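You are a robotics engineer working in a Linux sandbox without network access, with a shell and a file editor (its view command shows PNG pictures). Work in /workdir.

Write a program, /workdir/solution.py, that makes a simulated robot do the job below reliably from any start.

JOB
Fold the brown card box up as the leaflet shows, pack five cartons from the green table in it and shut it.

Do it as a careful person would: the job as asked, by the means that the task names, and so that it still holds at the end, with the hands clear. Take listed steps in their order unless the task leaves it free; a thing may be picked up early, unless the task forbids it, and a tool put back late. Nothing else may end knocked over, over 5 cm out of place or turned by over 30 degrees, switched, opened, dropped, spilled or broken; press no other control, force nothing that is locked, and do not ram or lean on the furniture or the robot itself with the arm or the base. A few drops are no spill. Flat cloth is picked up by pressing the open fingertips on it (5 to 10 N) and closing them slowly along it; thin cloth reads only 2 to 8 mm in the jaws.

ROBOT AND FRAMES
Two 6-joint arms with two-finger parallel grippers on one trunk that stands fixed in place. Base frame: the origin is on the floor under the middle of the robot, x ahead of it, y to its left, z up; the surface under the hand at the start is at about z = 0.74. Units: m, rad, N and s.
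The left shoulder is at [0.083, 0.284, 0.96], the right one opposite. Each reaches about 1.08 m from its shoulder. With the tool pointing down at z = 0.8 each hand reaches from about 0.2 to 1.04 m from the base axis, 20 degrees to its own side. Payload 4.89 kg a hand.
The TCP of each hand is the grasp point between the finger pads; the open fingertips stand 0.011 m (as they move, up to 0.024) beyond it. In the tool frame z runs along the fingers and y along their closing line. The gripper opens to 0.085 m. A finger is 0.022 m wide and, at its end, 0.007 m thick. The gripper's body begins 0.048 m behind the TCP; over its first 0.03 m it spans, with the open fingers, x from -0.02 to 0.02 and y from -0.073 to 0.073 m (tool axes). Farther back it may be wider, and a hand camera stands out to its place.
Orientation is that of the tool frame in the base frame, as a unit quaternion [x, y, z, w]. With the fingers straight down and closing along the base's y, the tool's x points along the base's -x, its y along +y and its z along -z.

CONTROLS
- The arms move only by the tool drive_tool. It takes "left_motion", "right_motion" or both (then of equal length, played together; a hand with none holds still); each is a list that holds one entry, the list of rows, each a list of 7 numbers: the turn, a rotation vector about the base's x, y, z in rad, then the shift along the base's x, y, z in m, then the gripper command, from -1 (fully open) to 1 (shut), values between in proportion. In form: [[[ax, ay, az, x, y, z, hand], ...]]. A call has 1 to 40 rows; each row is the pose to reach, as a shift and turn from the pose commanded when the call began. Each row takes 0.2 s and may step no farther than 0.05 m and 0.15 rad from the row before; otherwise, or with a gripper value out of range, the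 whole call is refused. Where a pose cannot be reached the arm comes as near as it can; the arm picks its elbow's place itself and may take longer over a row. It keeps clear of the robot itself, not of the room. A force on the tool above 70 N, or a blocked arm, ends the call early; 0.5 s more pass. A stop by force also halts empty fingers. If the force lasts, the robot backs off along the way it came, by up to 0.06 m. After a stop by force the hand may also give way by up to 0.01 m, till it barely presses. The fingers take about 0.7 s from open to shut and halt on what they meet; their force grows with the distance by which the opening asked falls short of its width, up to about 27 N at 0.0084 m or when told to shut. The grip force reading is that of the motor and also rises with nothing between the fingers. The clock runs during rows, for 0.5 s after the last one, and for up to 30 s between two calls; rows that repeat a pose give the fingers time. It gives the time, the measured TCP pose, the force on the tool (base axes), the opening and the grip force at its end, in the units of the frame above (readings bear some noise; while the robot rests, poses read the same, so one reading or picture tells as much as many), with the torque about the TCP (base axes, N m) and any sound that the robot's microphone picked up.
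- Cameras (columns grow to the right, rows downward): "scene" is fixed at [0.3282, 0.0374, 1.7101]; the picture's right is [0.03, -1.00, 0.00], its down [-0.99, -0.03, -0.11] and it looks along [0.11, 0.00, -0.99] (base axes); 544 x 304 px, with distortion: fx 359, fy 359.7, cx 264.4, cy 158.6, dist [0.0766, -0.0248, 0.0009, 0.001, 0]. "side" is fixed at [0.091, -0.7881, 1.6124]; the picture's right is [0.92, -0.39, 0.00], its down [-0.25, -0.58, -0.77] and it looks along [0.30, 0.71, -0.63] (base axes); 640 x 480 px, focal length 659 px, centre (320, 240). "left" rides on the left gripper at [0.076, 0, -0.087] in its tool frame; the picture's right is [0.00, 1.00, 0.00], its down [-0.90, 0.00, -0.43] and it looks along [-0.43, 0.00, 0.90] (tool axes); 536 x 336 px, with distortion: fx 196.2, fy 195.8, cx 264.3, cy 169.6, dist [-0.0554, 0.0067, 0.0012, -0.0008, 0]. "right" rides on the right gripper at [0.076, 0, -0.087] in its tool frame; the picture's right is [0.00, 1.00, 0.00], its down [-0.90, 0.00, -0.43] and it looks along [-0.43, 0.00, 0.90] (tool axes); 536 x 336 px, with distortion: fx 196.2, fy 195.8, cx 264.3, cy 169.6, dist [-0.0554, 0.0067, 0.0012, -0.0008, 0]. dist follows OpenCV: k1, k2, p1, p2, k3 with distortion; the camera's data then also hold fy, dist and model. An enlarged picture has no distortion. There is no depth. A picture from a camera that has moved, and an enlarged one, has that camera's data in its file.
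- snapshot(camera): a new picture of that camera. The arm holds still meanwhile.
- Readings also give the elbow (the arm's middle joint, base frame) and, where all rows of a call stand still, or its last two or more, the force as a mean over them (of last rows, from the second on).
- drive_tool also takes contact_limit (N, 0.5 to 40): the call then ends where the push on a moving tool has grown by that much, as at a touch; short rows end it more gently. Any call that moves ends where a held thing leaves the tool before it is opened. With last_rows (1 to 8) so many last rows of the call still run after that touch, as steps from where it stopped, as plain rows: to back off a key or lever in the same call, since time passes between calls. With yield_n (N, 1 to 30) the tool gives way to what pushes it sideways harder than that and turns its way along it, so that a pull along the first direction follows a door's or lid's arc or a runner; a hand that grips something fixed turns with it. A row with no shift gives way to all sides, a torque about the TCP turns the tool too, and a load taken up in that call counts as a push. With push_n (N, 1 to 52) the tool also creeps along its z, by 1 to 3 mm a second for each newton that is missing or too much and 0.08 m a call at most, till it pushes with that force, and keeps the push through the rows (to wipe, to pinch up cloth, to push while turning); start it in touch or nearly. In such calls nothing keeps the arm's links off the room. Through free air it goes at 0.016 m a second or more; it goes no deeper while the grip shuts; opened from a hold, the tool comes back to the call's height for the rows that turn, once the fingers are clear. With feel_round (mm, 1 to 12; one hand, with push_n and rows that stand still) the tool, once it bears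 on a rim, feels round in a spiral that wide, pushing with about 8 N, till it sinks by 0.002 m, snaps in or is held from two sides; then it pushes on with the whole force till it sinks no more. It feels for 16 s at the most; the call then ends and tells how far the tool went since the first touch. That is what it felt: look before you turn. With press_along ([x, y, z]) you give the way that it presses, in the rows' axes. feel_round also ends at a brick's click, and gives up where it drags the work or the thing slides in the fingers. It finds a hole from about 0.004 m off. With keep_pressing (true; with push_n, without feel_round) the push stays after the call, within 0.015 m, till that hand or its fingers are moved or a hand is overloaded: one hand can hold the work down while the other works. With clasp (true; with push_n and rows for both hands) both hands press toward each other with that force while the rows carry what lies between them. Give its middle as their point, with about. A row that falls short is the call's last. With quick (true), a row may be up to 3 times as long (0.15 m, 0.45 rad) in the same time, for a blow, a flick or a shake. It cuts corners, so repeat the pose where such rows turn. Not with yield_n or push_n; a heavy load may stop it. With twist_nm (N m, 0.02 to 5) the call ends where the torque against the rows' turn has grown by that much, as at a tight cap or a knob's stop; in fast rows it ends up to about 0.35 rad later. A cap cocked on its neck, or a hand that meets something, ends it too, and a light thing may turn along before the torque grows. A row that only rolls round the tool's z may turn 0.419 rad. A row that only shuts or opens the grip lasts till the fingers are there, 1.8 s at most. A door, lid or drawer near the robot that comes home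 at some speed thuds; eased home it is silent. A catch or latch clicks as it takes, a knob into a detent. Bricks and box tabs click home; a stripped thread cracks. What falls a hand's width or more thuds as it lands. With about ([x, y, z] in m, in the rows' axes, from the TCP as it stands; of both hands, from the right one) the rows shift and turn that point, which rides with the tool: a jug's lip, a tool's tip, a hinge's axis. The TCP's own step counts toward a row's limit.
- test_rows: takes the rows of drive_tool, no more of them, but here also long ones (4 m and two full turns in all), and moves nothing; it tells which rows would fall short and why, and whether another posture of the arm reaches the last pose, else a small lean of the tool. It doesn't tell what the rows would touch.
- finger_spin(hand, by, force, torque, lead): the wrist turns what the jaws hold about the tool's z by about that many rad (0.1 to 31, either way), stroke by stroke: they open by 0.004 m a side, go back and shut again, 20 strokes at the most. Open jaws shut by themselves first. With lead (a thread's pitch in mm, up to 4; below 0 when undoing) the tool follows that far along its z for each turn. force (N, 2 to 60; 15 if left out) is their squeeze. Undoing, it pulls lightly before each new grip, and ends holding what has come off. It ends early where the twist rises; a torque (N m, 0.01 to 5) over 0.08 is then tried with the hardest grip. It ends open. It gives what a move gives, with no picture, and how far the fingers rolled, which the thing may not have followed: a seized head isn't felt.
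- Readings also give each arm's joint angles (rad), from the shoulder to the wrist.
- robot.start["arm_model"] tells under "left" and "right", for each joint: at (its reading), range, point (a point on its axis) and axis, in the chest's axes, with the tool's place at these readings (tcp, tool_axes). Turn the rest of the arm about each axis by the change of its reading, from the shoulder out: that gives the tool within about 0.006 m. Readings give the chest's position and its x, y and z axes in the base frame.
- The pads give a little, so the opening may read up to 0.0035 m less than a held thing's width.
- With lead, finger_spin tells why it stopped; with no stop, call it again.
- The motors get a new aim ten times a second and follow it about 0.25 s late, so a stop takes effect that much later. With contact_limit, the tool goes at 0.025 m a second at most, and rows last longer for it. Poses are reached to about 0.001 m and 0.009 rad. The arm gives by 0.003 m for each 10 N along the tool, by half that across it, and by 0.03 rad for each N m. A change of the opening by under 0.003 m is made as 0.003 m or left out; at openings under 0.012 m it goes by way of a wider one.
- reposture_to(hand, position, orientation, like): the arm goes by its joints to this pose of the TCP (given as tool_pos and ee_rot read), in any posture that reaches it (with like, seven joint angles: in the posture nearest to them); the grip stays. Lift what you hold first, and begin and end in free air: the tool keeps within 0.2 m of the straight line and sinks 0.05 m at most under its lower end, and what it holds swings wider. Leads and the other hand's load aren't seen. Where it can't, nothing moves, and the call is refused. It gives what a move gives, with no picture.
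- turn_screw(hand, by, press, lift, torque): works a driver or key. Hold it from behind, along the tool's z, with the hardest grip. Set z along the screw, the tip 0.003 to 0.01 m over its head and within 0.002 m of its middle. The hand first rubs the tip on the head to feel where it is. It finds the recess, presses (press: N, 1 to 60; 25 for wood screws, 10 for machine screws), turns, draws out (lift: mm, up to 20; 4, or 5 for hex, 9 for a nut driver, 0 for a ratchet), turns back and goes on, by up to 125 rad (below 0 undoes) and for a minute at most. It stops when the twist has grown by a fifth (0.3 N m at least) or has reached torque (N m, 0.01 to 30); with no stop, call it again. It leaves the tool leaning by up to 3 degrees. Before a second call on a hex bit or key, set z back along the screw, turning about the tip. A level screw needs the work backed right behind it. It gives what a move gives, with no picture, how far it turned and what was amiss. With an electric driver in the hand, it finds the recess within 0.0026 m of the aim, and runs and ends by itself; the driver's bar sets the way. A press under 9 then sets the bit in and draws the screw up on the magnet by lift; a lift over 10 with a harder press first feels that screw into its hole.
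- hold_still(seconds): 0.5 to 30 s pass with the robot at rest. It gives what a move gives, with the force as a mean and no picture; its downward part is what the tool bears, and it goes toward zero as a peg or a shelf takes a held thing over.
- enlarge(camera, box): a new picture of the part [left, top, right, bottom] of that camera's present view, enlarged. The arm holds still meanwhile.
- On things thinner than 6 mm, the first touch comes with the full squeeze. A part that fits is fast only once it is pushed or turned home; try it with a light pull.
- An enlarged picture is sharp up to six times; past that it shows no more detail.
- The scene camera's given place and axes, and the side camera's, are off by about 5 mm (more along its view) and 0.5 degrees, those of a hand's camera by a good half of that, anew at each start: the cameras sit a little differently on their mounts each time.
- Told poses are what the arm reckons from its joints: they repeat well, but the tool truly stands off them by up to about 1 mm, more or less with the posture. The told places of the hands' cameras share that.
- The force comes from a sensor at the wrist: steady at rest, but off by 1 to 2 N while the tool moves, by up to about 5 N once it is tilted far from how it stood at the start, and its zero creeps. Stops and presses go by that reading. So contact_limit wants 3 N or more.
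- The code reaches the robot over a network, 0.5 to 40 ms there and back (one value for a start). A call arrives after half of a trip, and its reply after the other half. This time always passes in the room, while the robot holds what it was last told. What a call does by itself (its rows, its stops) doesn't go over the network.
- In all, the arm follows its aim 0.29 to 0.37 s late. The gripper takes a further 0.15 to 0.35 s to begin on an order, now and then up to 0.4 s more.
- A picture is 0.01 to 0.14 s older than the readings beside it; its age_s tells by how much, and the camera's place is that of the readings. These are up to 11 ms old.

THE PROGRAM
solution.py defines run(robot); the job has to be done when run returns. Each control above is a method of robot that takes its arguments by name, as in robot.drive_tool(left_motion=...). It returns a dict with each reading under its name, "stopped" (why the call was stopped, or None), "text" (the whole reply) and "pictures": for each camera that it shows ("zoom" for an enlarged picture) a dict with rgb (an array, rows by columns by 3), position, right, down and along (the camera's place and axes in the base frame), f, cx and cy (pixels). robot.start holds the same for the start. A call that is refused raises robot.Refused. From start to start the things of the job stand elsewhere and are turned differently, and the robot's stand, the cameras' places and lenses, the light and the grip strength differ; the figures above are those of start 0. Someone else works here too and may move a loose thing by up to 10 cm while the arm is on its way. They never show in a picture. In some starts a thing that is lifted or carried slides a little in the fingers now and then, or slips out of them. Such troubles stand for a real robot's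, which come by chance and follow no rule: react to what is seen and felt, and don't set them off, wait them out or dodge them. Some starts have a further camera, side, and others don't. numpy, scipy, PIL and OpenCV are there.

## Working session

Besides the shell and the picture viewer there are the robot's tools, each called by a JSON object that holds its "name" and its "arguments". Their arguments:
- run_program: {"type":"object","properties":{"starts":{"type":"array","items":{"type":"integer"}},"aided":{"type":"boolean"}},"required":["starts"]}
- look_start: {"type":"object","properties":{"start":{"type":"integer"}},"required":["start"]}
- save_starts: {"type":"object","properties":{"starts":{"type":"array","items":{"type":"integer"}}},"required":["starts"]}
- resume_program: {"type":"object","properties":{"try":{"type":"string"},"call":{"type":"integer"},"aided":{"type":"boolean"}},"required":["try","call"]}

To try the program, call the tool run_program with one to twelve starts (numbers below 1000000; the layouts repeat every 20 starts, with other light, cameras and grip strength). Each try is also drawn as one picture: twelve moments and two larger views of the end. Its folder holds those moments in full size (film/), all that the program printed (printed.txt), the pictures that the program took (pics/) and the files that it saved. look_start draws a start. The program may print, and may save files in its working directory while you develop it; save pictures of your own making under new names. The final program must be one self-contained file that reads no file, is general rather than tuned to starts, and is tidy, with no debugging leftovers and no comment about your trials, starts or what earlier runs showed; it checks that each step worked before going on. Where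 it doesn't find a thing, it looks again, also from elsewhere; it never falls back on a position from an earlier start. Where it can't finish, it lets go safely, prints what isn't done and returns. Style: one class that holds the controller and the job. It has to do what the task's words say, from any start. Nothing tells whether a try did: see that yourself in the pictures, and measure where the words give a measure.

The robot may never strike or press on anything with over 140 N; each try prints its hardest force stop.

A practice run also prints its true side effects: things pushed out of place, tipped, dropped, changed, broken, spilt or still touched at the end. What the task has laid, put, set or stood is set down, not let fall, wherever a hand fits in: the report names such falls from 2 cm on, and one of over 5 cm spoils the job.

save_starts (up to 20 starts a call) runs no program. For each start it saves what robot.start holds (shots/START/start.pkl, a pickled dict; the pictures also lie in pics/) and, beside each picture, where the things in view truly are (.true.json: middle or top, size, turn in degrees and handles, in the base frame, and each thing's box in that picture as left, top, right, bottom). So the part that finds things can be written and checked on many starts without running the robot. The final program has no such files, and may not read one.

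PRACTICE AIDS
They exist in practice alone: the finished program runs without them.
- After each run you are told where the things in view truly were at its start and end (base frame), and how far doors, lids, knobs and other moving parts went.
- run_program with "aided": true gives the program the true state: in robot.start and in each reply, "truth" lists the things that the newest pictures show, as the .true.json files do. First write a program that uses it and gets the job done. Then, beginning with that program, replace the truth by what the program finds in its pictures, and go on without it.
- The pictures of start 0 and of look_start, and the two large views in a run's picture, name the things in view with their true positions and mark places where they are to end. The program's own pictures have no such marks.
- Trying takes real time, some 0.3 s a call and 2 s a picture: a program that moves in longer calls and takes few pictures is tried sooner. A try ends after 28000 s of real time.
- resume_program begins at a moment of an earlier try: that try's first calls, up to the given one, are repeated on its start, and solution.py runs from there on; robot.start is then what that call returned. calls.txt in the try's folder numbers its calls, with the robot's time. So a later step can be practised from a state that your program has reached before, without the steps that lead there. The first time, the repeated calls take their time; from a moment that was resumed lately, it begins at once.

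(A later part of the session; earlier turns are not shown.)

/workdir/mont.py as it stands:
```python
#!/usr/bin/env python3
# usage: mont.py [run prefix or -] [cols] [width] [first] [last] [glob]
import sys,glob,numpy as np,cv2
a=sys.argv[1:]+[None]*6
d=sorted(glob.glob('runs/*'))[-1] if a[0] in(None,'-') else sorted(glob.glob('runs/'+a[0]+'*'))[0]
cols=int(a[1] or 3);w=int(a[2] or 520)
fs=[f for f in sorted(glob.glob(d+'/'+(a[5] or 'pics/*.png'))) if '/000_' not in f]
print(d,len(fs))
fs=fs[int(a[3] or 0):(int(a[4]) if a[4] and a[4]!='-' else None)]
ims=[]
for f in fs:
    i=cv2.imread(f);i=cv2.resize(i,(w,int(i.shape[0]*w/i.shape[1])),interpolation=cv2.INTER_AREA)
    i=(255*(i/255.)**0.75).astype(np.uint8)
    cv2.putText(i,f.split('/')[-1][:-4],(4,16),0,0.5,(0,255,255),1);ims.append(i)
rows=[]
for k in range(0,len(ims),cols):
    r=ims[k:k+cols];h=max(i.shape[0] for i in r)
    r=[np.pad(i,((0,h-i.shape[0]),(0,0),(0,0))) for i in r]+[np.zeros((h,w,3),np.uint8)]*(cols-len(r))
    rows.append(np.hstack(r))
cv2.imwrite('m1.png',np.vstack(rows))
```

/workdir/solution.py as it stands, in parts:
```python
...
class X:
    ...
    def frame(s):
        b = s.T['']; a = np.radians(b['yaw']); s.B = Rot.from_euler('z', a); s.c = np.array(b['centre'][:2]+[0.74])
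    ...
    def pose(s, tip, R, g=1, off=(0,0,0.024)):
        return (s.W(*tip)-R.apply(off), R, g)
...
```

{"name": "resume_program", "arguments": {"try": "010_start14", "call": 23, "aided": true}}

```text
start 14: the program ran to its end; ended at 220 s after 29 calls; force stops 0; side effects: post box is still touched; picture: runs/012_start14/film.png
truly, at the start (base frame, m): brown card box middle [0.545, -0.071, 0.741], turned -86.0 degrees; carton middle [0.485, 0.217, 0.751], turned -31.0 degrees; brown card box inside top [0.546, -0.071, 0.743], turned -86.0 degrees; carton middle [0.656, 0.24, 0.751], turned -30.0 degrees; carton middle [0.602, -0.372, 0.751], turned -33.0 degrees; carton middle [0.624, -0.258, 0.751], turned 27.0 degrees; carton middle [0.653, 0.136, 0.751], turned -16.0 degrees; brown card box left side middle [0.537, 0.047, 0.741], turned to 0.0 degrees (shut 90.0, open 0.0); brown card box left back ear middle [0.613, 0.052, 0.741], turned to 0.0 degrees (shut 90.0, open 0.0); brown card box left front ear middle [0.457, 0.042, 0.741], turned to -0.0 degrees (shut 90.0, open 0.0); brown card box left lid wing middle [0.689, 0.046, 0.741], turned to 0.0 degrees (shut 90.0, open 0.0); brown card box back wall middle [0.622, -0.066, 0.741], turned to -0.0 degrees (shut 90.0, open 0.0); brown card box front wall middle [0.467, -0.076, 0.741], turned to -0.0 degrees (shut 90.0, open 0.0); brown card box right back ear middle [0.629, -0.185, 0.741], turned to 0.0 degrees (shut 90.0, open 0.0); brown card box wall top middle [0.442, -0.078, 0.741], turned to -0.0 degrees (shut 90.0, open 0.0); brown card box right lid wing middle [0.703, -0.169, 0.741], turned to 0.0 degrees (shut 90.0, open 0.0)
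truly, at the end (base frame, m): brown card box middle [0.546, -0.072, 0.741], turned -87.0 degrees; carton middle [0.485, 0.217, 0.751], turned -31.0 degrees; brown card box inside top [0.548, -0.072, 0.743], turned -87.0 degrees; carton middle [0.656, 0.24, 0.751], turned -30.0 degrees; carton middle [0.602, -0.372, 0.751], turned -33.0 degrees; carton middle [0.624, -0.258, 0.751], turned 27.0 degrees; carton middle [0.653, 0.136, 0.751], turned -16.0 degrees; brown card box right side middle [0.552, -0.173, 0.764], turned to 78.7 degrees (shut 90.0, open 0.0); brown card box left side middle [0.539, 0.047, 0.742], turned to 0.0 degrees (shut 90.0, open 0.0); brown card box right back ear middle [0.629, -0.168, 0.763], turned to 0.0 degrees (shut 90.0, open 0.0); brown card box right front ear middle [0.473, -0.177, 0.764], turned to 0.0 degrees (shut 90.0, open 0.0); brown card box left back ear middle [0.616, 0.051, 0.742], turned to 0.0 degrees (shut 90.0, open 0.0); brown card box left front ear middle [0.46, 0.042, 0.742], turned to -0.0 degrees (shut 90.0, open 0.0); brown card box front wall middle [0.469, -0.076, 0.742], turned to -0.0 degrees (shut 90.0, open 0.0); brown card box back wall middle [0.623, -0.067, 0.741], turned to 0.0 degrees (shut 90.0, open 0.0); brown card box wall top middle [0.443, -0.078, 0.742], turned to -0.0 degrees (shut 90.0, open 0.0)
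truly, parts that move: brown card box left side turns from 90 (shut) to 0 (open) degrees: 0 at the start, 0 to 0 on the way, 0 at the end; brown card box left back ear turns from 90 (shut) to 0 (open) degrees: 0 at the start, 0 to 0 on the way, 0 at the end; brown card box left front ear turns from 90 (shut) to 0 (open) degrees: -0 at the start, -0 to -0 on the way, -0 at the end; brown card box left lid wing turns from 90 (shut) to 0 (open) degrees: 0 at the start, 0 to 0 on the way, 0 at the end; brown card box back wall turns from 90 (shut) to 0 (open) degrees: -0 at the start, -0 to -0 on the way, 0 at the end; brown card box front wall turns from 90 (shut) to 0 (open) degrees: -0 at the start, -0 to -0 on the way, -0 at the end; brown card box right back ear turns from 90 (shut) to 0 (open) degrees: 0 at the start, 0 to 0 on the way, 0 at the end; brown card box wall top turns from 90 (shut) to 0 (open) degrees: -0 at the start, -0 to -0 on the way, -0 at the end
```

```bash
cd /workdir; ./lg | grep -v "back" | sed 's/bw=.*rbe=/rbe=/; s/r tip \[[^]]*\] //'
```

```text
#1 t=51 arc 135 |l F [-0.9 -3.4 25.0] |e [0.5 0.2 0.6] F [1.6 0.9 2.3] w 85.1
      ('[0 0 1]', -86.0, 0) rbe=0 rfe=0 rs=132 wt=-0
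      ('[0 0 1]', -86.0, 0) rbe=0 rfe=0 rs=74 wt=-0
#6 t=58 arc 135 |l F [-1.4 -3.1 25.2] |e [-0.2 0.3 0.4] F [2.2 0.8 1.6] w 85.1
      ('[0 0 1]', -87.0, 0) rbe=0 rfe=0 rs=132 wt=-0
      ('[0 0 1]', -87.0, 0) rbe=0 rfe=0 rs=78 wt=-0
#10 t=68 arc 135 |l F [-1.1 -3.0 25.2] |e [-0.0 0.2 0.2] F [0.9 0.5 1.4] w 85.1
      ('[0 0 1]', -87.0, 0) rbe=0 rfe=0 rs=133 wt=-0
      ('[0 0 1]', -87.0, 0) rbe=0 rfe=0 rs=79 wt=-0
#14 t=92 arc 135 |l F [-0.9 -2.4 24.7] |e [0.3 0.0 0.6] F [1.1 0.6 2.3] w 85.1
      ('[0 0 1]', -87.0, 0) rbe=0 rfe=0 rs=132 wt=-0
      ('[0 0 1]', -87.0, 0) rbe=0 rfe=0 rs=79 wt=-0
#18 t=126 arc 135 |l F [-0.5 -1.8 24.4] |e [0.1 0.6 0.4] F [1.5 -0.9 1.3] w 85.1
      ('[0 0 1]', -87.0, 0) rbe=0 rfe=0 rs=132 wt=-0
      ('[0 0 1]', -87.0, 0) rbe=0 rfe=0 rs=79 wt=-0
      ('[0 0 1]', -87.0, 0) rbe=0 rfe=0 rs=79 wt=-0
```

```bash
cd /workdir
cat > top0.py <<'EOF'
import pickle,numpy as np,cv2
def project(p,P):
    q=P-p['position'];z=q@p['along'];x=q@p['right']/z;y=q@p['down']/z
    if 'dist' in p:
        k1,k2,p1,p2,k3=p['dist'];r=x*x+y*y;g=1+r*(k1+r*(k2+r*k3))
        x,y=np.where(r<2.5,x*g+2*p1*x*y+p2*(r+2*x*x),9),y*g+p1*(r+2*y*y)+2*p2*x*y
    return p['cx']+p['f']*x,p['cy']+p.get('fy',p['f'])*y
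ims=[]
s=0.004
X,Y=np.meshgrid(np.arange(1.05,0.05,-s),np.arange(0.8,-0.8,-s),indexing='ij')
for i in range(20):
    p=pickle.load(open(f'shots/{i}/start.pkl','rb'))['pictures']['scene']
    x,y=project(p,np.stack([X,Y,X*0+0.74],-1))
    im=cv2.remap(p['rgb'],x.astype('f'),y.astype('f'),cv2.INTER_LINEAR)[...,::-1].copy()
    for xx in (0.2,0.4,0.6,0.8): cv2.line(im,(0,int((1.05-xx)/s)),(400,int((1.05-xx)/s)),(200,200,200),1)
    for yy in (-0.4,0,0.4): cv2.line(im,(int((0.8-yy)/s),0),(int((0.8-yy)/s),250),(200,200,200),1)
    cv2.putText(im,str(i),(4,16),0,0.6,(0,255,255),2);ims.append(im)
cv2.imwrite('m1.png',np.vstack([np.hstack(ims[k:k+4]) for k in range(0,20,4)]))
EOF
python3 top0.py
```

```text
(no output)
```

View /workdir/m1.png

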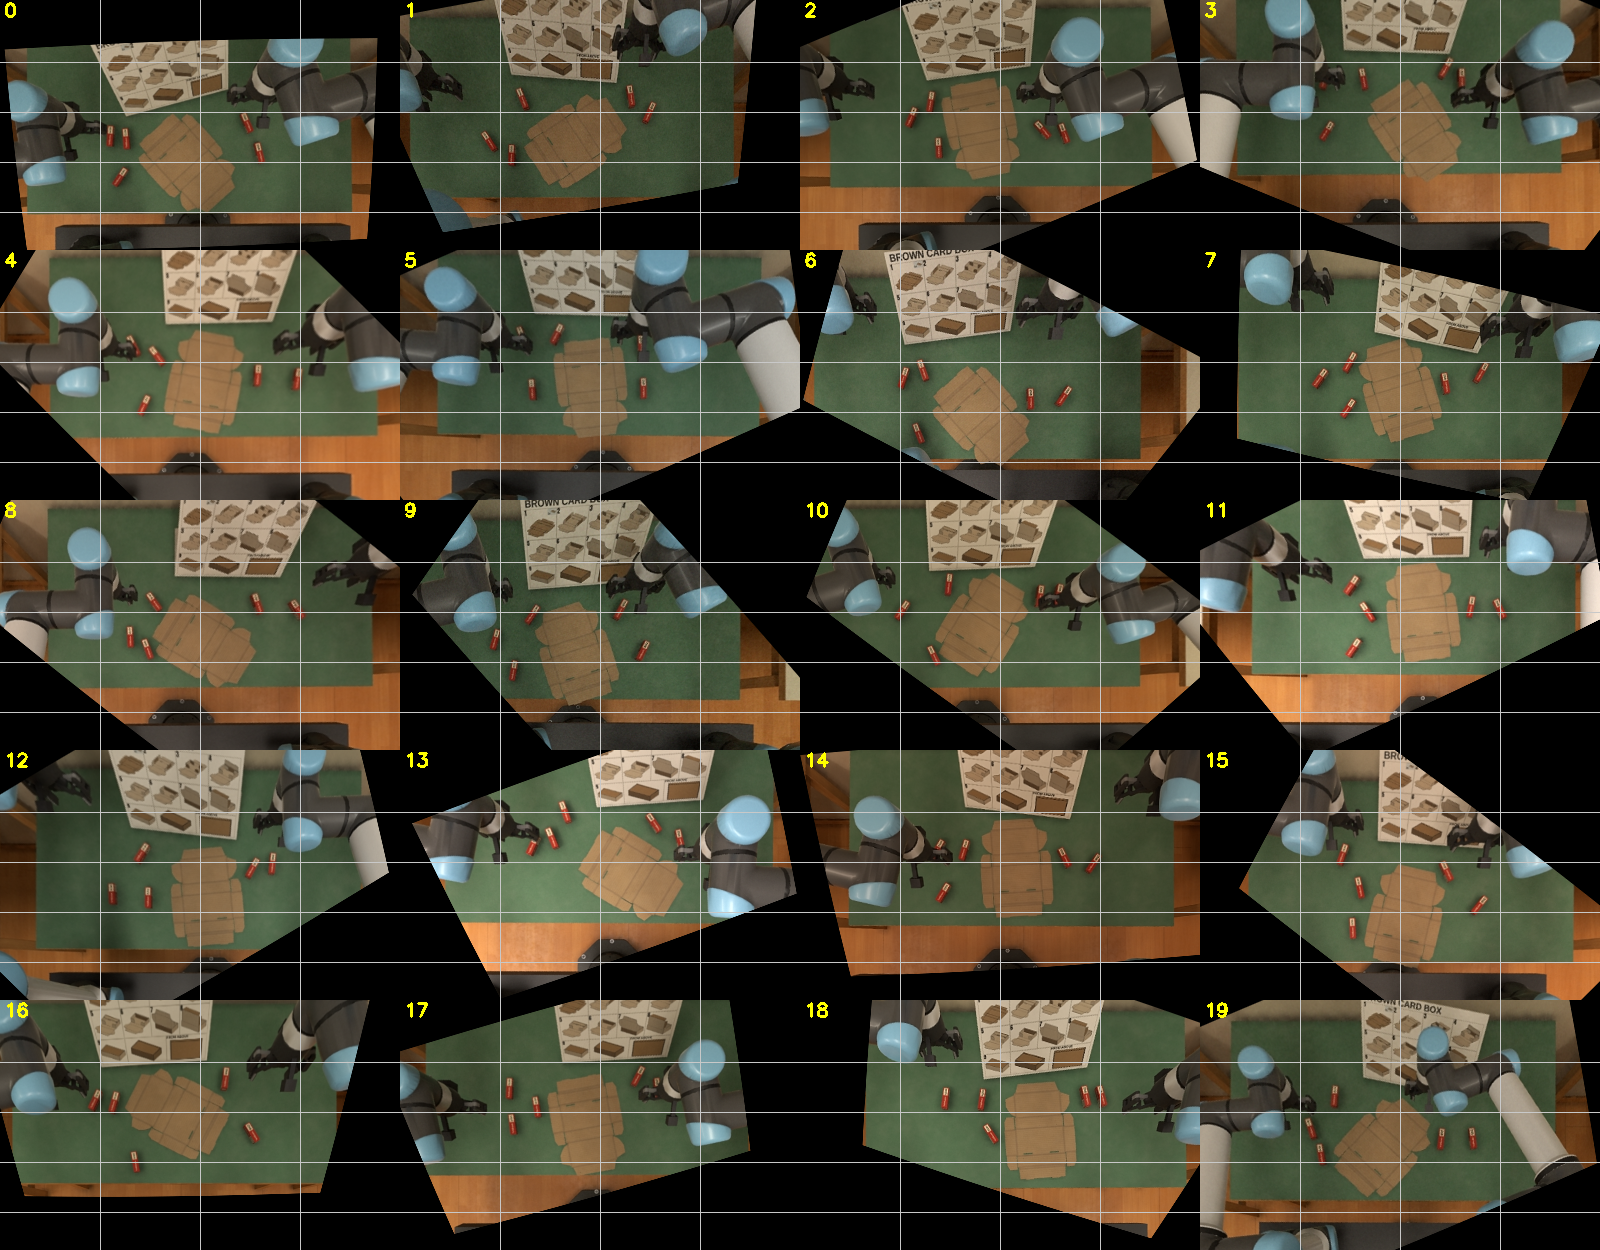

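```bash
cd /workdir
cat > core.py <<'EOF'
import numpy as np, pickle, time, cv2
from scipy.spatial.transform import Rotation as Rot
_f = open('log.txt', 'w')
def log(*a): _f.write(' '.join(map(str, a))+'\n'); _f.flush()
def fm(v, n=1): return '['+' '.join(f'{x:.{n}f}' for x in v)+']'
HANDS = ('left', 'right')
UP = np.array([0., 0., 1.]); A = np.array([1., 0., 0.]); V = np.array([0., 1., 0.])
DOWN_TOOL = Rot.from_quat([0, 1, 0, 0])
def unit(v): return np.asarray(v, float)/np.linalg.norm(v)
def sind(a): return np.sin(np.radians(a))
def cosd(a): return np.cos(np.radians(a))
def wrap(a): return (a+np.pi) % (2*np.pi)-np.pi
def tip_reach(w): return np.sqrt(57.2**2-(w/2-6)**2)-33.0
class Failed(Exception): pass

class Core:
    """Lengths in mm. Poses are (TCP position, rotation, jaw opening) in the base frame."""
    def __init__(s, robot):
        s.robot = robot; s.last = robot.start; s.cmd = {}; s.n = 0; s.T = {}; s.cams = dict(robot.start['pictures'])
        for h in HANDS: s.cmd[h] = s.measured(h)+(min(85, s.last[h+'_gripper_width']*1e3),)
        s.table = 739.7; s.origin = np.array([0, 0, s.table]); s.axes = np.eye(3)
        s.upd(robot.start)
    def measured(s, h): return np.array(s.last[h+'_tool_pos'])*1e3, Rot.from_quat(s.last[h+'_ee_rot'])
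    def force(s, h): return np.array(s.last[h+'_wrist_force'])@s.axes
    def W(s, p): return s.origin+s.axes@np.asarray(p, float)
    def L(s, p): return (p-s.origin)@s.axes
    def arm_dir(s, h, p):
        k = 1 if h == 'left' else -1; d = p[:2]-[60, 420*k]
        return np.arctan2(d[1], d[0])+k*np.arcsin(min(1, 134/np.linalg.norm(d)))
    def rot(s, cam, lean=(0, 0, 0), deg=0):
        """Tool whose camera stands toward cam and whose wrist leans toward lean (work frame)."""
        c = s.axes@np.asarray(cam, float); R = Rot.from_euler('z', np.arctan2(c[1], c[0])-np.pi)*DOWN_TOOL
        if deg: R = Rot.from_rotvec(np.cross(UP, unit(s.axes@np.asarray(lean, float)))*np.radians(deg))*R
        return R
    def at(s, p, R, w=0., finger=None):
        """Pose that puts the fingertips' middle, or the pad edge of the finger on that side, at p."""
        y = 0 if finger is None else np.sign(R.apply([0, 1, 0])@(s.axes@np.asarray(finger, float)))*w/2
        return s.W(p)-R.apply([0, y, tip_reach(w)]), R, w
    def where(s, h, finger=None):
        p, R = s.measured(h); w = s.last[h+'_gripper_width']*1e3
        y = 0 if finger is None else np.sign(R.apply([0, 1, 0])@(s.axes@np.asarray(finger, float)))*w/2
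        return s.L(p+R.apply([0, y, tip_reach(w)]))
    def split(s, h, p, R):
        z = -R.apply(UP); ax = np.cross(UP, z); n = np.linalg.norm(ax)
        tilt = ax/n*np.arctan2(n, z[2]) if n > 1e-9 else np.zeros(3)
        x = -(Rot.from_rotvec(-tilt)*R).apply(A); d = s.arm_dir(h, p)
        return tilt, d+wrap(np.arctan2(x[1], x[0])-d)
    def roll(s, h, pose): return abs(s.split(h, *pose[:2])[1]-s.arm_dir(h, pose[0]))
    def go(s, ways, step=40., turn=0.13, tag='', wait=0, **kw):
        ways = {h: w if isinstance(w, list) else [w] for h, w in ways.items()}
        cur = {h: s.cmd[h] for h in ways}; rows = {h: [] for h in ways}
        for i in range(max(len(w) for w in ways.values())):
            tg = {h: w[min(i, len(w)-1)] for h, w in ways.items()}
            ends = {h: (s.split(h, *cur[h][:2]), s.split(h, *tg[h][:2])) for h in ways}
            k = max(1, *[int(np.ceil(max(np.linalg.norm(tg[h][0]-cur[h][0])/step, np.hypot(np.linalg.norm(b[0]-a[0]), b[1]-a[1])/turn)-1e-9)) for h, (a, b) in ends.items()])
            for h, (a, b) in ends.items():
                for t in np.arange(1, k+1)/k:
                    R = Rot.from_rotvec(a[0]+(b[0]-a[0])*t)*Rot.from_euler('z', a[1]+(b[1]-a[1])*t)*DOWN_TOOL
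                    rows[h].append((cur[h][0]+(tg[h][0]-cur[h][0])*t, R, tg[h][2]))
            cur = tg
        for h in ways: rows[h] += [rows[h][-1]]*int(round(wait/0.2))
        N = len(rows[h])
        for a in range(0, N, 40):
            args = {h+'_motion': [[[*map(float, (R*s.cmd[h][1].inv()).as_rotvec()), *map(float, (p-s.cmd[h][0])/1e3), float(np.clip(1-w/42.5, -1, 1))] for p, R, w in rows[h][a:a+40]]] for h in ways}
            s.last = r = s.robot.drive_tool(**args, **kw); s.n += 1
            for h in ways: s.cmd[h] = rows[h][min(a+40, N)-1]
            if a+40 >= N or r['stopped']: s.log(tag, ways)
            if r['stopped']:
                for h in HANDS: s.cmd[h] = s.measured(h)+(s.cmd[h][2],)
                break
        return r
    def shifted(s, h, d, w=None):
        p, R, w0 = s.cmd[h]; return p+s.axes@np.asarray(d, float), R, w0 if w is None else w
    def still(s, t):
        s.last = s.robot.hold_still(seconds=t); s.n += 1
    def travel(s, ways, z=110, tag='travel'):
        """Rise, cross at a safe height and come down to the poses."""
        out = {}
        for h, (p, R, w) in ways.items():
            p0, R0, w0 = s.cmd[h]; top = s.table+z+24
            out[h] = [(np.r_[p0[:2], max(p0[2], top)], R0, w0), (np.r_[p[:2], max(p[2], top)], R, w), (p, R, w)]
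        return s.go(out, tag=tag)
    def home(s, h, w=0.): return np.array([450., 380. if h == 'left' else -380., s.table+200]), DOWN_TOOL, w
    # ---- development aids
    def upd(s, r):
        if r.get('truth'):
            s.fresh = {t['name'][15:]: t for t in r['truth'] if t['name'].startswith('brown')}; s.T.update(s.fresh)
            s.cartons = [t for t in r['truth'] if t['name'] == 'carton']
    def log(s, tag, hands=HANDS):
        r = s.last; o = f"#{s.n} t={r['time_s']:.0f} {tag}"
        for h in HANDS:
            if h in hands:
                e = (s.measured(h)[0]-s.cmd[h][0])@s.axes
                o += f" |{h[0]} {fm(s.where(h),0)}"+(f" e{fm(e)}" if abs(e).max() > 1.2 else '')+f" F{fm(s.force(h))} w{r[h+'_gripper_width']*1e3:.1f}"
            elif np.linalg.norm(s.force(h)) > 2: o += f" |{h[0]} F{fm(s.force(h),0)}"
        if r['stopped']: o += ' STOP '+str(r['stopped'])[:150]
        extra = [l for l in r['text'].split('\n') if not l.startswith(('time_s', 'left_', 'right_', 'left joints', 'right joints', 'chest', 'stopped'))]
        if extra: o += ' TXT '+' / '.join(extra)[:300]
        log(o)
    def angles(s):
        b = s.fresh.get('')
        short = lambda k: {'lid': 'lid', 'lid flap': 'flap'}.get(k, ''.join(w[0] for w in k.split()))
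        log('    ', (fm(s.L(np.array(b['centre'])*1e3), 0), b['yaw'], b['tilt']) if b else None, ' '.join(f"{short(k)}={t['now']:.0f}" for k, t in sorted(s.fresh.items()) if 'now' in t and abs(t['now']) > 1.5))
    def zoom(s, cam='side', pt=(0, 0, 30), half=170):
        if cam not in s.cams: s.cams[cam] = s.robot.snapshot(camera=cam)['pictures'][cam]; s.n += 1
        p = s.cams[cam]; q = s.W(pt)/1e3-p['position']; d = q@p['along']
        x = p['cx']+p['f']*(q@p['right'])/d; y = p['cy']+p['f']*(q@p['down'])/d
        h, w = p['rgb'].shape[:2]; a = p['f']*half/1e3/d; b = a*h/w
        r = s.robot.enlarge(camera=cam, box=[int(max(0, x-a)), int(max(0, y-b)), int(min(w, x+a)), int(min(h, y+b))]); s.upd(r); s.n += 1
        s.angles()
        return r['pictures']['zoom']
    def true_frame(s, fresh=True):
        if fresh:
            r = s.robot.snapshot(camera='scene'); s.cams['scene'] = r['pictures']['scene']; s.upd(r); s.n += 1
        b = s.T['']; yaw = np.radians(b['yaw']); c = np.array(b['centre'][:2])*1e3
        P = {'': (0, 0), 'inside': (0, 1.7), 'left side': (-96.5, 0), 'right side': (96.5, 0), 'front wall': (0, -54.6), 'back wall': (0, 54.5)}
        if all(abs(s.fresh.get(k, {'now': 0})['now']) < 2 for k in ('back wall', 'lid')) and ('back wall' in s.fresh or 'lid' in s.fresh):
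            P.update({'lid': (0, 99.6), 'lid flap': (0, 198.5), 'left lid wing': (-92.2, 149.3), 'right lid wing': (92.2, 149.3)})
        pts = [(P[k], np.array(t.get('pivot', t.get('centre', t.get('top')))[:2])*1e3) for k, t in s.fresh.items() if k in P]
        if pts:
            m = np.array([complex(*a) for a, _ in pts]); o = np.array([complex(*b) for _, b in pts])
            yaw = np.angle(((m-m.mean()).conj()*(o-o.mean())).sum()+1e4*np.exp(1j*yaw)); c = (o-m*np.exp(1j*yaw)).mean(); c = np.array([c.real, c.imag])
        s.set_frame(c, yaw+np.pi/2)
    def set_frame(s, c, lid_dir):
        v = np.array([np.cos(lid_dir), np.sin(lid_dir), 0]); a = np.cross(v, UP); a *= np.sign(a[0])
        s.origin = np.r_[c, s.table]; s.axes = np.array([a, v, UP]).T
        s.Lh, s.Fh = HANDS if v[1] > 0 else HANDS[::-1]
        log('frame', fm(c), round(np.degrees(lid_dir), 2))
EOF
cat > ops.py <<'EOF'

MID = 1.4
class Ops(Core):
    def best(s, h, poses): return min(poses, key=lambda p: s.roll(h, p))
    def hand_on(s, side): return 'left' if (s.axes@side)[1] > 0 else 'right'
    def carton_pose(s, h, c, yaw, z, w):
        ps = [(np.r_[c, s.table+z+tip_reach(w)], Rot.from_euler('z', yaw+k*np.pi)*DOWN_TOOL, w) for k in (0, 1)]
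        return s.best(h, ps)
    def move_carton(s, c, yaw, c2, yaw2):
        h = 'left' if c2[1] > 0 else 'right'
        s.travel({h: s.carton_pose(h, c, yaw, 45, 50)}, z=70)
        s.go({h: s.carton_pose(h, c, yaw, 8, 50)}, step=15)
        p = s.carton_pose(h, c, yaw, 8, 21); s.go({h: p}, wait=1.0, tag='grip'); log('grip force', s.last[h+'_grip_force'])
        s.travel({h: s.carton_pose(h, c2, yaw2, 16, 21)}, z=50)
        s.go({h: s.carton_pose(h, c2, yaw2, 8.5, 21)}, step=4)
        s.go({h: s.shifted(h, (0, 0, 0), 40)}, wait=0.6); s.go({h: s.shifted(h, (0, 0, 70))})
    def hold_pose(s, h, p, lean, deg=20, z=12):
        side = np.cross(unit(lean), UP)
        return s.best(h, [s.at((p[0], p[1], z), s.rot(k*side, lean, deg)) for k in (1, -1)])
    def press(s, h, mm=19):
        s.go({h: s.shifted(h, (0, 0, -mm))}, step=4, tag='press')
    def lift_rot(s, h, p, out, deg=6):
        side = np.cross(out, UP)
        return s.best(h, [s.at(p, s.rot(k*side, out, deg), 85, out) for k in (1, -1)])[1]
    def lift_edge(s, h, R, hinge, out, length, top, squeeze=4.5):
        """hinge: point on the crease at table level. The finger stands 8 mm over the table beside the edge."""
        P = lambda r, a, d: s.at(hinge+out*(r*cosd(a)+d*sind(a))+UP*(MID+r*sind(a)-d*cosd(a)), R, 85, out)
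        s.go({h: [P(length+6, 0, 3.6), P(length-squeeze, 0, 3.6)]}, step=3, tag='edge')
        s.go({h: [P(length-squeeze, a, 1.9) for a in np.linspace(0, top, int(np.radians(top)*length/3)+1)]}, tag='lift', wait=1.0)
    def push_pose(s, R, hinge, out, length, a, w=85, finger=None):
        finger = out if finger is None else finger
        if a >= 90: r = length-7; p = out*(r*cosd(a)+MID*sind(a))+UP*(MID+r*sind(a)-MID*cosd(a))
        else: p = out*(length*cosd(a)+MID*sind(a))+UP*max(1, MID+length*sind(a)-7)
        return s.at(hinge+p, R, w, finger)
    def side_wall(s, k, h, lean):
        g = HANDS[h == 'left']; out = k*A; hinge = 96.5*out; R = s.lift_rot(h, 148*out, out)
        s.travel({g: s.hold_pose(g, -45*out+lean*20, lean), h: s.at(148*out+8*UP, R, 85, out)}); s.press(g)
        s.lift_edge(h, R, hinge, out, 45, 40)
        s.go({h: [s.shifted(h, 22*out), s.at(150*out+5*UP, R, 85, out)]}, step=15)
        s.go({h: [s.push_pose(R, hinge, out, 45, a) for a in np.linspace(15, 137, 21)]}, tag='over'); s.still(7)
        s.go({h: [s.push_pose(R, hinge, out, 45, a) for a in np.linspace(130, 65, 6)]}, tag='back')
        s.go({g: s.shifted(g, (0, 0, 19))}, step=5)
    def drag(s, k, h, c, lid_dir):
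        out = k*A; g = HANDS[h == 'left']
        v0 = s.axes[:, 1]; turn = wrap(lid_dir-np.arctan2(v0[1], v0[0])); c0 = s.origin[:2]
        def moved(pose, t):
            Q = Rot.from_euler('z', turn*t); mid0 = s.W((0, 40, 0)); mid1 = np.r_[c, s.table]+Rot.from_euler('z', turn).apply(mid0-s.origin)
            return mid0+(mid1-mid0)*t+Q.apply(pose[0]-mid0), Q*pose[1], pose[2]
        R = min([s.rot(j*V) for j in (1, -1)], key=lambda R: max(s.roll(h, moved(s.at(96.5*out, R), t)) for t in np.linspace(0, 1, 7)))
        s.travel({g: s.home(g), h: s.at(99*out+22*UP, R, 40)})
        p = s.at(96.5*out+22*UP, R, 0); s.go({h: p}, wait=1.0, tag='pinch')
        s.go({h: [moved(p, t) for t in np.linspace(0, 1, 16)]}, tag='drag', turn=0.1)
        s.set_frame(c, lid_dir)
        s.go({h: s.shifted(h, (0, 0, 0), 30)}, wait=0.8); s.go({h: s.shifted(h, (0, 0, 80))})
EOF
cat > mk.sh <<'EOF'
#!/bin/bash
cat core.py ops.py "$1" > solution.py
EOF
cat > e8.py <<'EOF'
def run(robot):
    s = Ops(robot); s.true_frame()
    spots={1:[(420,420),(540,420),(660,420)],-1:[(420,-480),(540,-480)]}
    for t in sorted(s.cartons,key=lambda t:-abs(t['centre'][1])):
        c=np.array(t['centre'][:2])*1e3
        if abs(c[1])<340: s.move_carton(c,np.radians(t['yaw']),np.array(spots[int(np.sign(c[1]))].pop(0),float),0)
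    s.true_frame()
    k=1; h=s.hand_on(k*A)
    s.side_wall(k,h,-k*A); s.true_frame(); s.zoom()
    far=(s.axes@(k*A)).copy()
    v0=s.axes[:,1]; far=Rot.from_euler('z',np.pi/2-np.arctan2(v0[1],v0[0])).apply(far)[0]>0
    s.drag(k,h,np.array([535.,-40.]),np.pi/2); s.zoom(); s.true_frame()
    k=-1 if far else 1
    s.side_wall(k,s.Fh,V)
    s.travel({h:s.home(h) for h in HANDS}); s.true_frame(); s.zoom()
EOF
./mk.sh e8.py
```

```text
(no output)
```

{"name": "run_program", "arguments": {"starts": [14], "aided": true}}

```text
start 14: the program ran to its end; ended at 125 s after 60 calls; force stops 0; side effects: none; picture: runs/013_start14/film.png
truly, at the start (base frame, m): brown card box middle [0.545, -0.071, 0.741], turned -86.0 degrees; carton middle [0.485, 0.217, 0.751], turned -31.0 degrees; brown card box inside top [0.546, -0.071, 0.743], turned -86.0 degrees; carton middle [0.656, 0.24, 0.751], turned -30.0 degrees; carton middle [0.602, -0.372, 0.751], turned -33.0 degrees; carton middle [0.624, -0.258, 0.751], turned 27.0 degrees; carton middle [0.653, 0.136, 0.751], turned -16.0 degrees; brown card box left side middle [0.537, 0.047, 0.741], turned to 0.0 degrees (shut 90.0, open 0.0); brown card box left back ear middle [0.613, 0.052, 0.741], turned to 0.0 degrees (shut 90.0, open 0.0); brown card box left front ear middle [0.457, 0.042, 0.741], turned to -0.0 degrees (shut 90.0, open 0.0); brown card box left lid wing middle [0.689, 0.046, 0.741], turned to 0.0 degrees (shut 90.0, open 0.0); brown card box back wall middle [0.622, -0.066, 0.741], turned to -0.0 degrees (shut 90.0, open 0.0); brown card box front wall middle [0.467, -0.076, 0.741], turned to -0.0 degrees (shut 90.0, open 0.0); brown card box right back ear middle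 [0.629, -0.185, 0.741], turned to 0.0 degrees (shut 90.0, open 0.0); brown card box wall top middle [0.442, -0.078, 0.741], turned to -0.0 degrees (shut 90.0, open 0.0); brown card box right lid wing middle [0.703, -0.169, 0.741], turned to 0.0 degrees (shut 90.0, open 0.0)
truly, at the end (base frame, m): brown card box middle [0.536, -0.041, 0.742], turned 0.0 degrees; carton middle [0.42, -0.481, 0.751], turned 0.0 degrees; brown card box inside top [0.536, -0.039, 0.743], turned 0.0 degrees; carton middle [0.42, 0.42, 0.751], turned 0.0 degrees; carton middle [0.54, 0.42, 0.751], turned 0.0 degrees; carton middle [0.66, 0.42, 0.751], turned 0.0 degrees; carton middle [0.602, -0.372, 0.751], turned -33.0 degrees; brown card box lid flap middle [0.535, 0.176, 0.741], turned to 0.0 degrees (shut 90.0, open 0.0); brown card box inner wall middle [0.536, -0.169, 0.742], turned to -0.0 degrees (shut 90.0, open 0.0); brown card box wall top middle [0.536, -0.144, 0.742], turned to -0.0 degrees (shut 90.0, open 0.0); brown card box left front ear middle [0.417, -0.121, 0.744], turned to 0.2 degrees (shut 90.0, open 0.0); brown card box left lid wing middle [0.427, 0.111, 0.742], turned to 0.0 degrees (shut 90.0, open 0.0); brown card box front wall middle [0.536, -0.118, 0.742], turned to 0.2 degrees (shut 90.0, open 0.0); brown card box lid middle [0.536, 0.109, 0.742], turned to 0.0 degrees (shut 90.0, open 0.0); brown card box right front ear middle [0.637, -0.12, 0.764], turned to 0.0 degrees (shut 90.0, open 0.0); brown card box right lid wing middle [0.644, 0.112, 0.742], turned to 0.0 degrees (shut 90.0, open 0.0)
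truly, parts that move: brown card box left side turns from 90 (shut) to 0 (open) degrees: 0 at the start, 0 to 7.1 on the way, 7.1 at the end; brown card box left back ear turns from 90 (shut) to 0 (open) degrees: 0 at the start, 0 to 0.1 on the way, 0.1 at the end; brown card box left front ear turns from 90 (shut) to 0 (open) degrees: -0 at the start, -0 to 0.2 on the way, 0.2 at the end; brown card box left lid wing turns from 90 (shut) to 0 (open) degrees: 0 at the start, 0 to 0 on the way, 0 at the end; brown card box back wall turns from 90 (shut) to 0 (open) degrees: -0 at the start, -0 to -0 on the way, -0 at the end; brown card box front wall turns from 90 (shut) to 0 (open) degrees: -0 at the start, -0 to 0.2 on the way, 0.2 at the end; brown card box right back ear turns from 90 (shut) to 0 (open) degrees: 0 at the start, 0 to 0 on the way, 0 at the end; brown card box wall top turns from 90 (shut) to 0 (open) degrees: -0 at the start, -0 to -0 on the way, -0 at the end
```

```bash
cd /workdir; ./lg | grep -vE "t=[0-9]+ (travel)? \|.*w[0-9.]+$"; ./mont.py - 3 520 0 - 'pics/*zoom.png'
```

```text
frame [544.7 -71.4] 3.72
#4 t=6 grip |r [191 67 8] F[0.1 -0.3 -0.1] w22.8
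grip force 8.2
#11 t=18 grip |l [-304 131 8] F[0.0 0.0 -0.4] w22.8
grip force 8.1
#18 t=30 grip |l [-291 -41 8] F[0.2 0.3 -0.6] w22.8
grip force 8.3
#25 t=41 grip |l [-200 122 8] F[0.5 0.1 0.0] w22.8
grip force 7.8
frame [544.6 -71.3] 3.9
#32 t=54 press |l [-65 0 4] e[0.2 0.0 10.5] F[-3.0 -5.7 23.2] w0.0
#33 t=56 edge |l F[-3 -5 23] |r [99 1 4] e[3.7 0.6 1.8] F[9.8 -0.2 4.5] w85.5
#34 t=60 lift |l F[-4 -5 23] |r [89 0 32] e[2.3 0.4 1.0] F[8.2 0.9 2.0] w85.5
#36 t=66 over |l F[-4 -5 23] |r [28 -0 34] e[0.7 -0.2 1.5] F[4.5 0.5 2.9] w85.1
#38 t=75 back |l F[-4 -4 23] |r [74 -0 40] F[0.0 0.0 0.0] w85.1
frame [544.9 -71.4] 3.71
     ('[-0 0 2]', -86.0, 0) rs=78
#43 t=82 pinch |r [97 -0 22] F[0.4 0.8 -0.2] w2.7
#44 t=89 drag |r [-26 88 22] F[0.9 -0.1 0.1] w2.7
frame [535.0 -40.0] 90.0
     ('[0 -1 2]', 0.0, 0) rs=78
frame [535.1 -40.6] 90.12
#50 t=98 press |l [45 20 3] e[0.2 -0.1 10.5] F[-6.1 2.0 23.1] w0.0
#51 t=100 edge |l F[-4 2 22] |r [-98 -0 4] e[-3.0 -0.3 1.7] F[-10.3 -1.1 5.7] w85.5
#52 t=104 lift |l F[-2 1 22] |r [-87 0 31] F[0.2 0.1 0.7] w85.1
#54 t=110 over |l F[2 -0 20] |r [-31 1 37] e[-3.7 0.8 3.9] F[-14.1 -2.9 8.9] w84.4
#56 t=119 back |l F[2 0 21] |r [-75 0 40] F[1.1 -0.4 -0.3] w85.1
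frame [536.0 -40.5] 90.08
     ('[0 -0 2]', 0.0, 0) 
runs/013_start14 3
```

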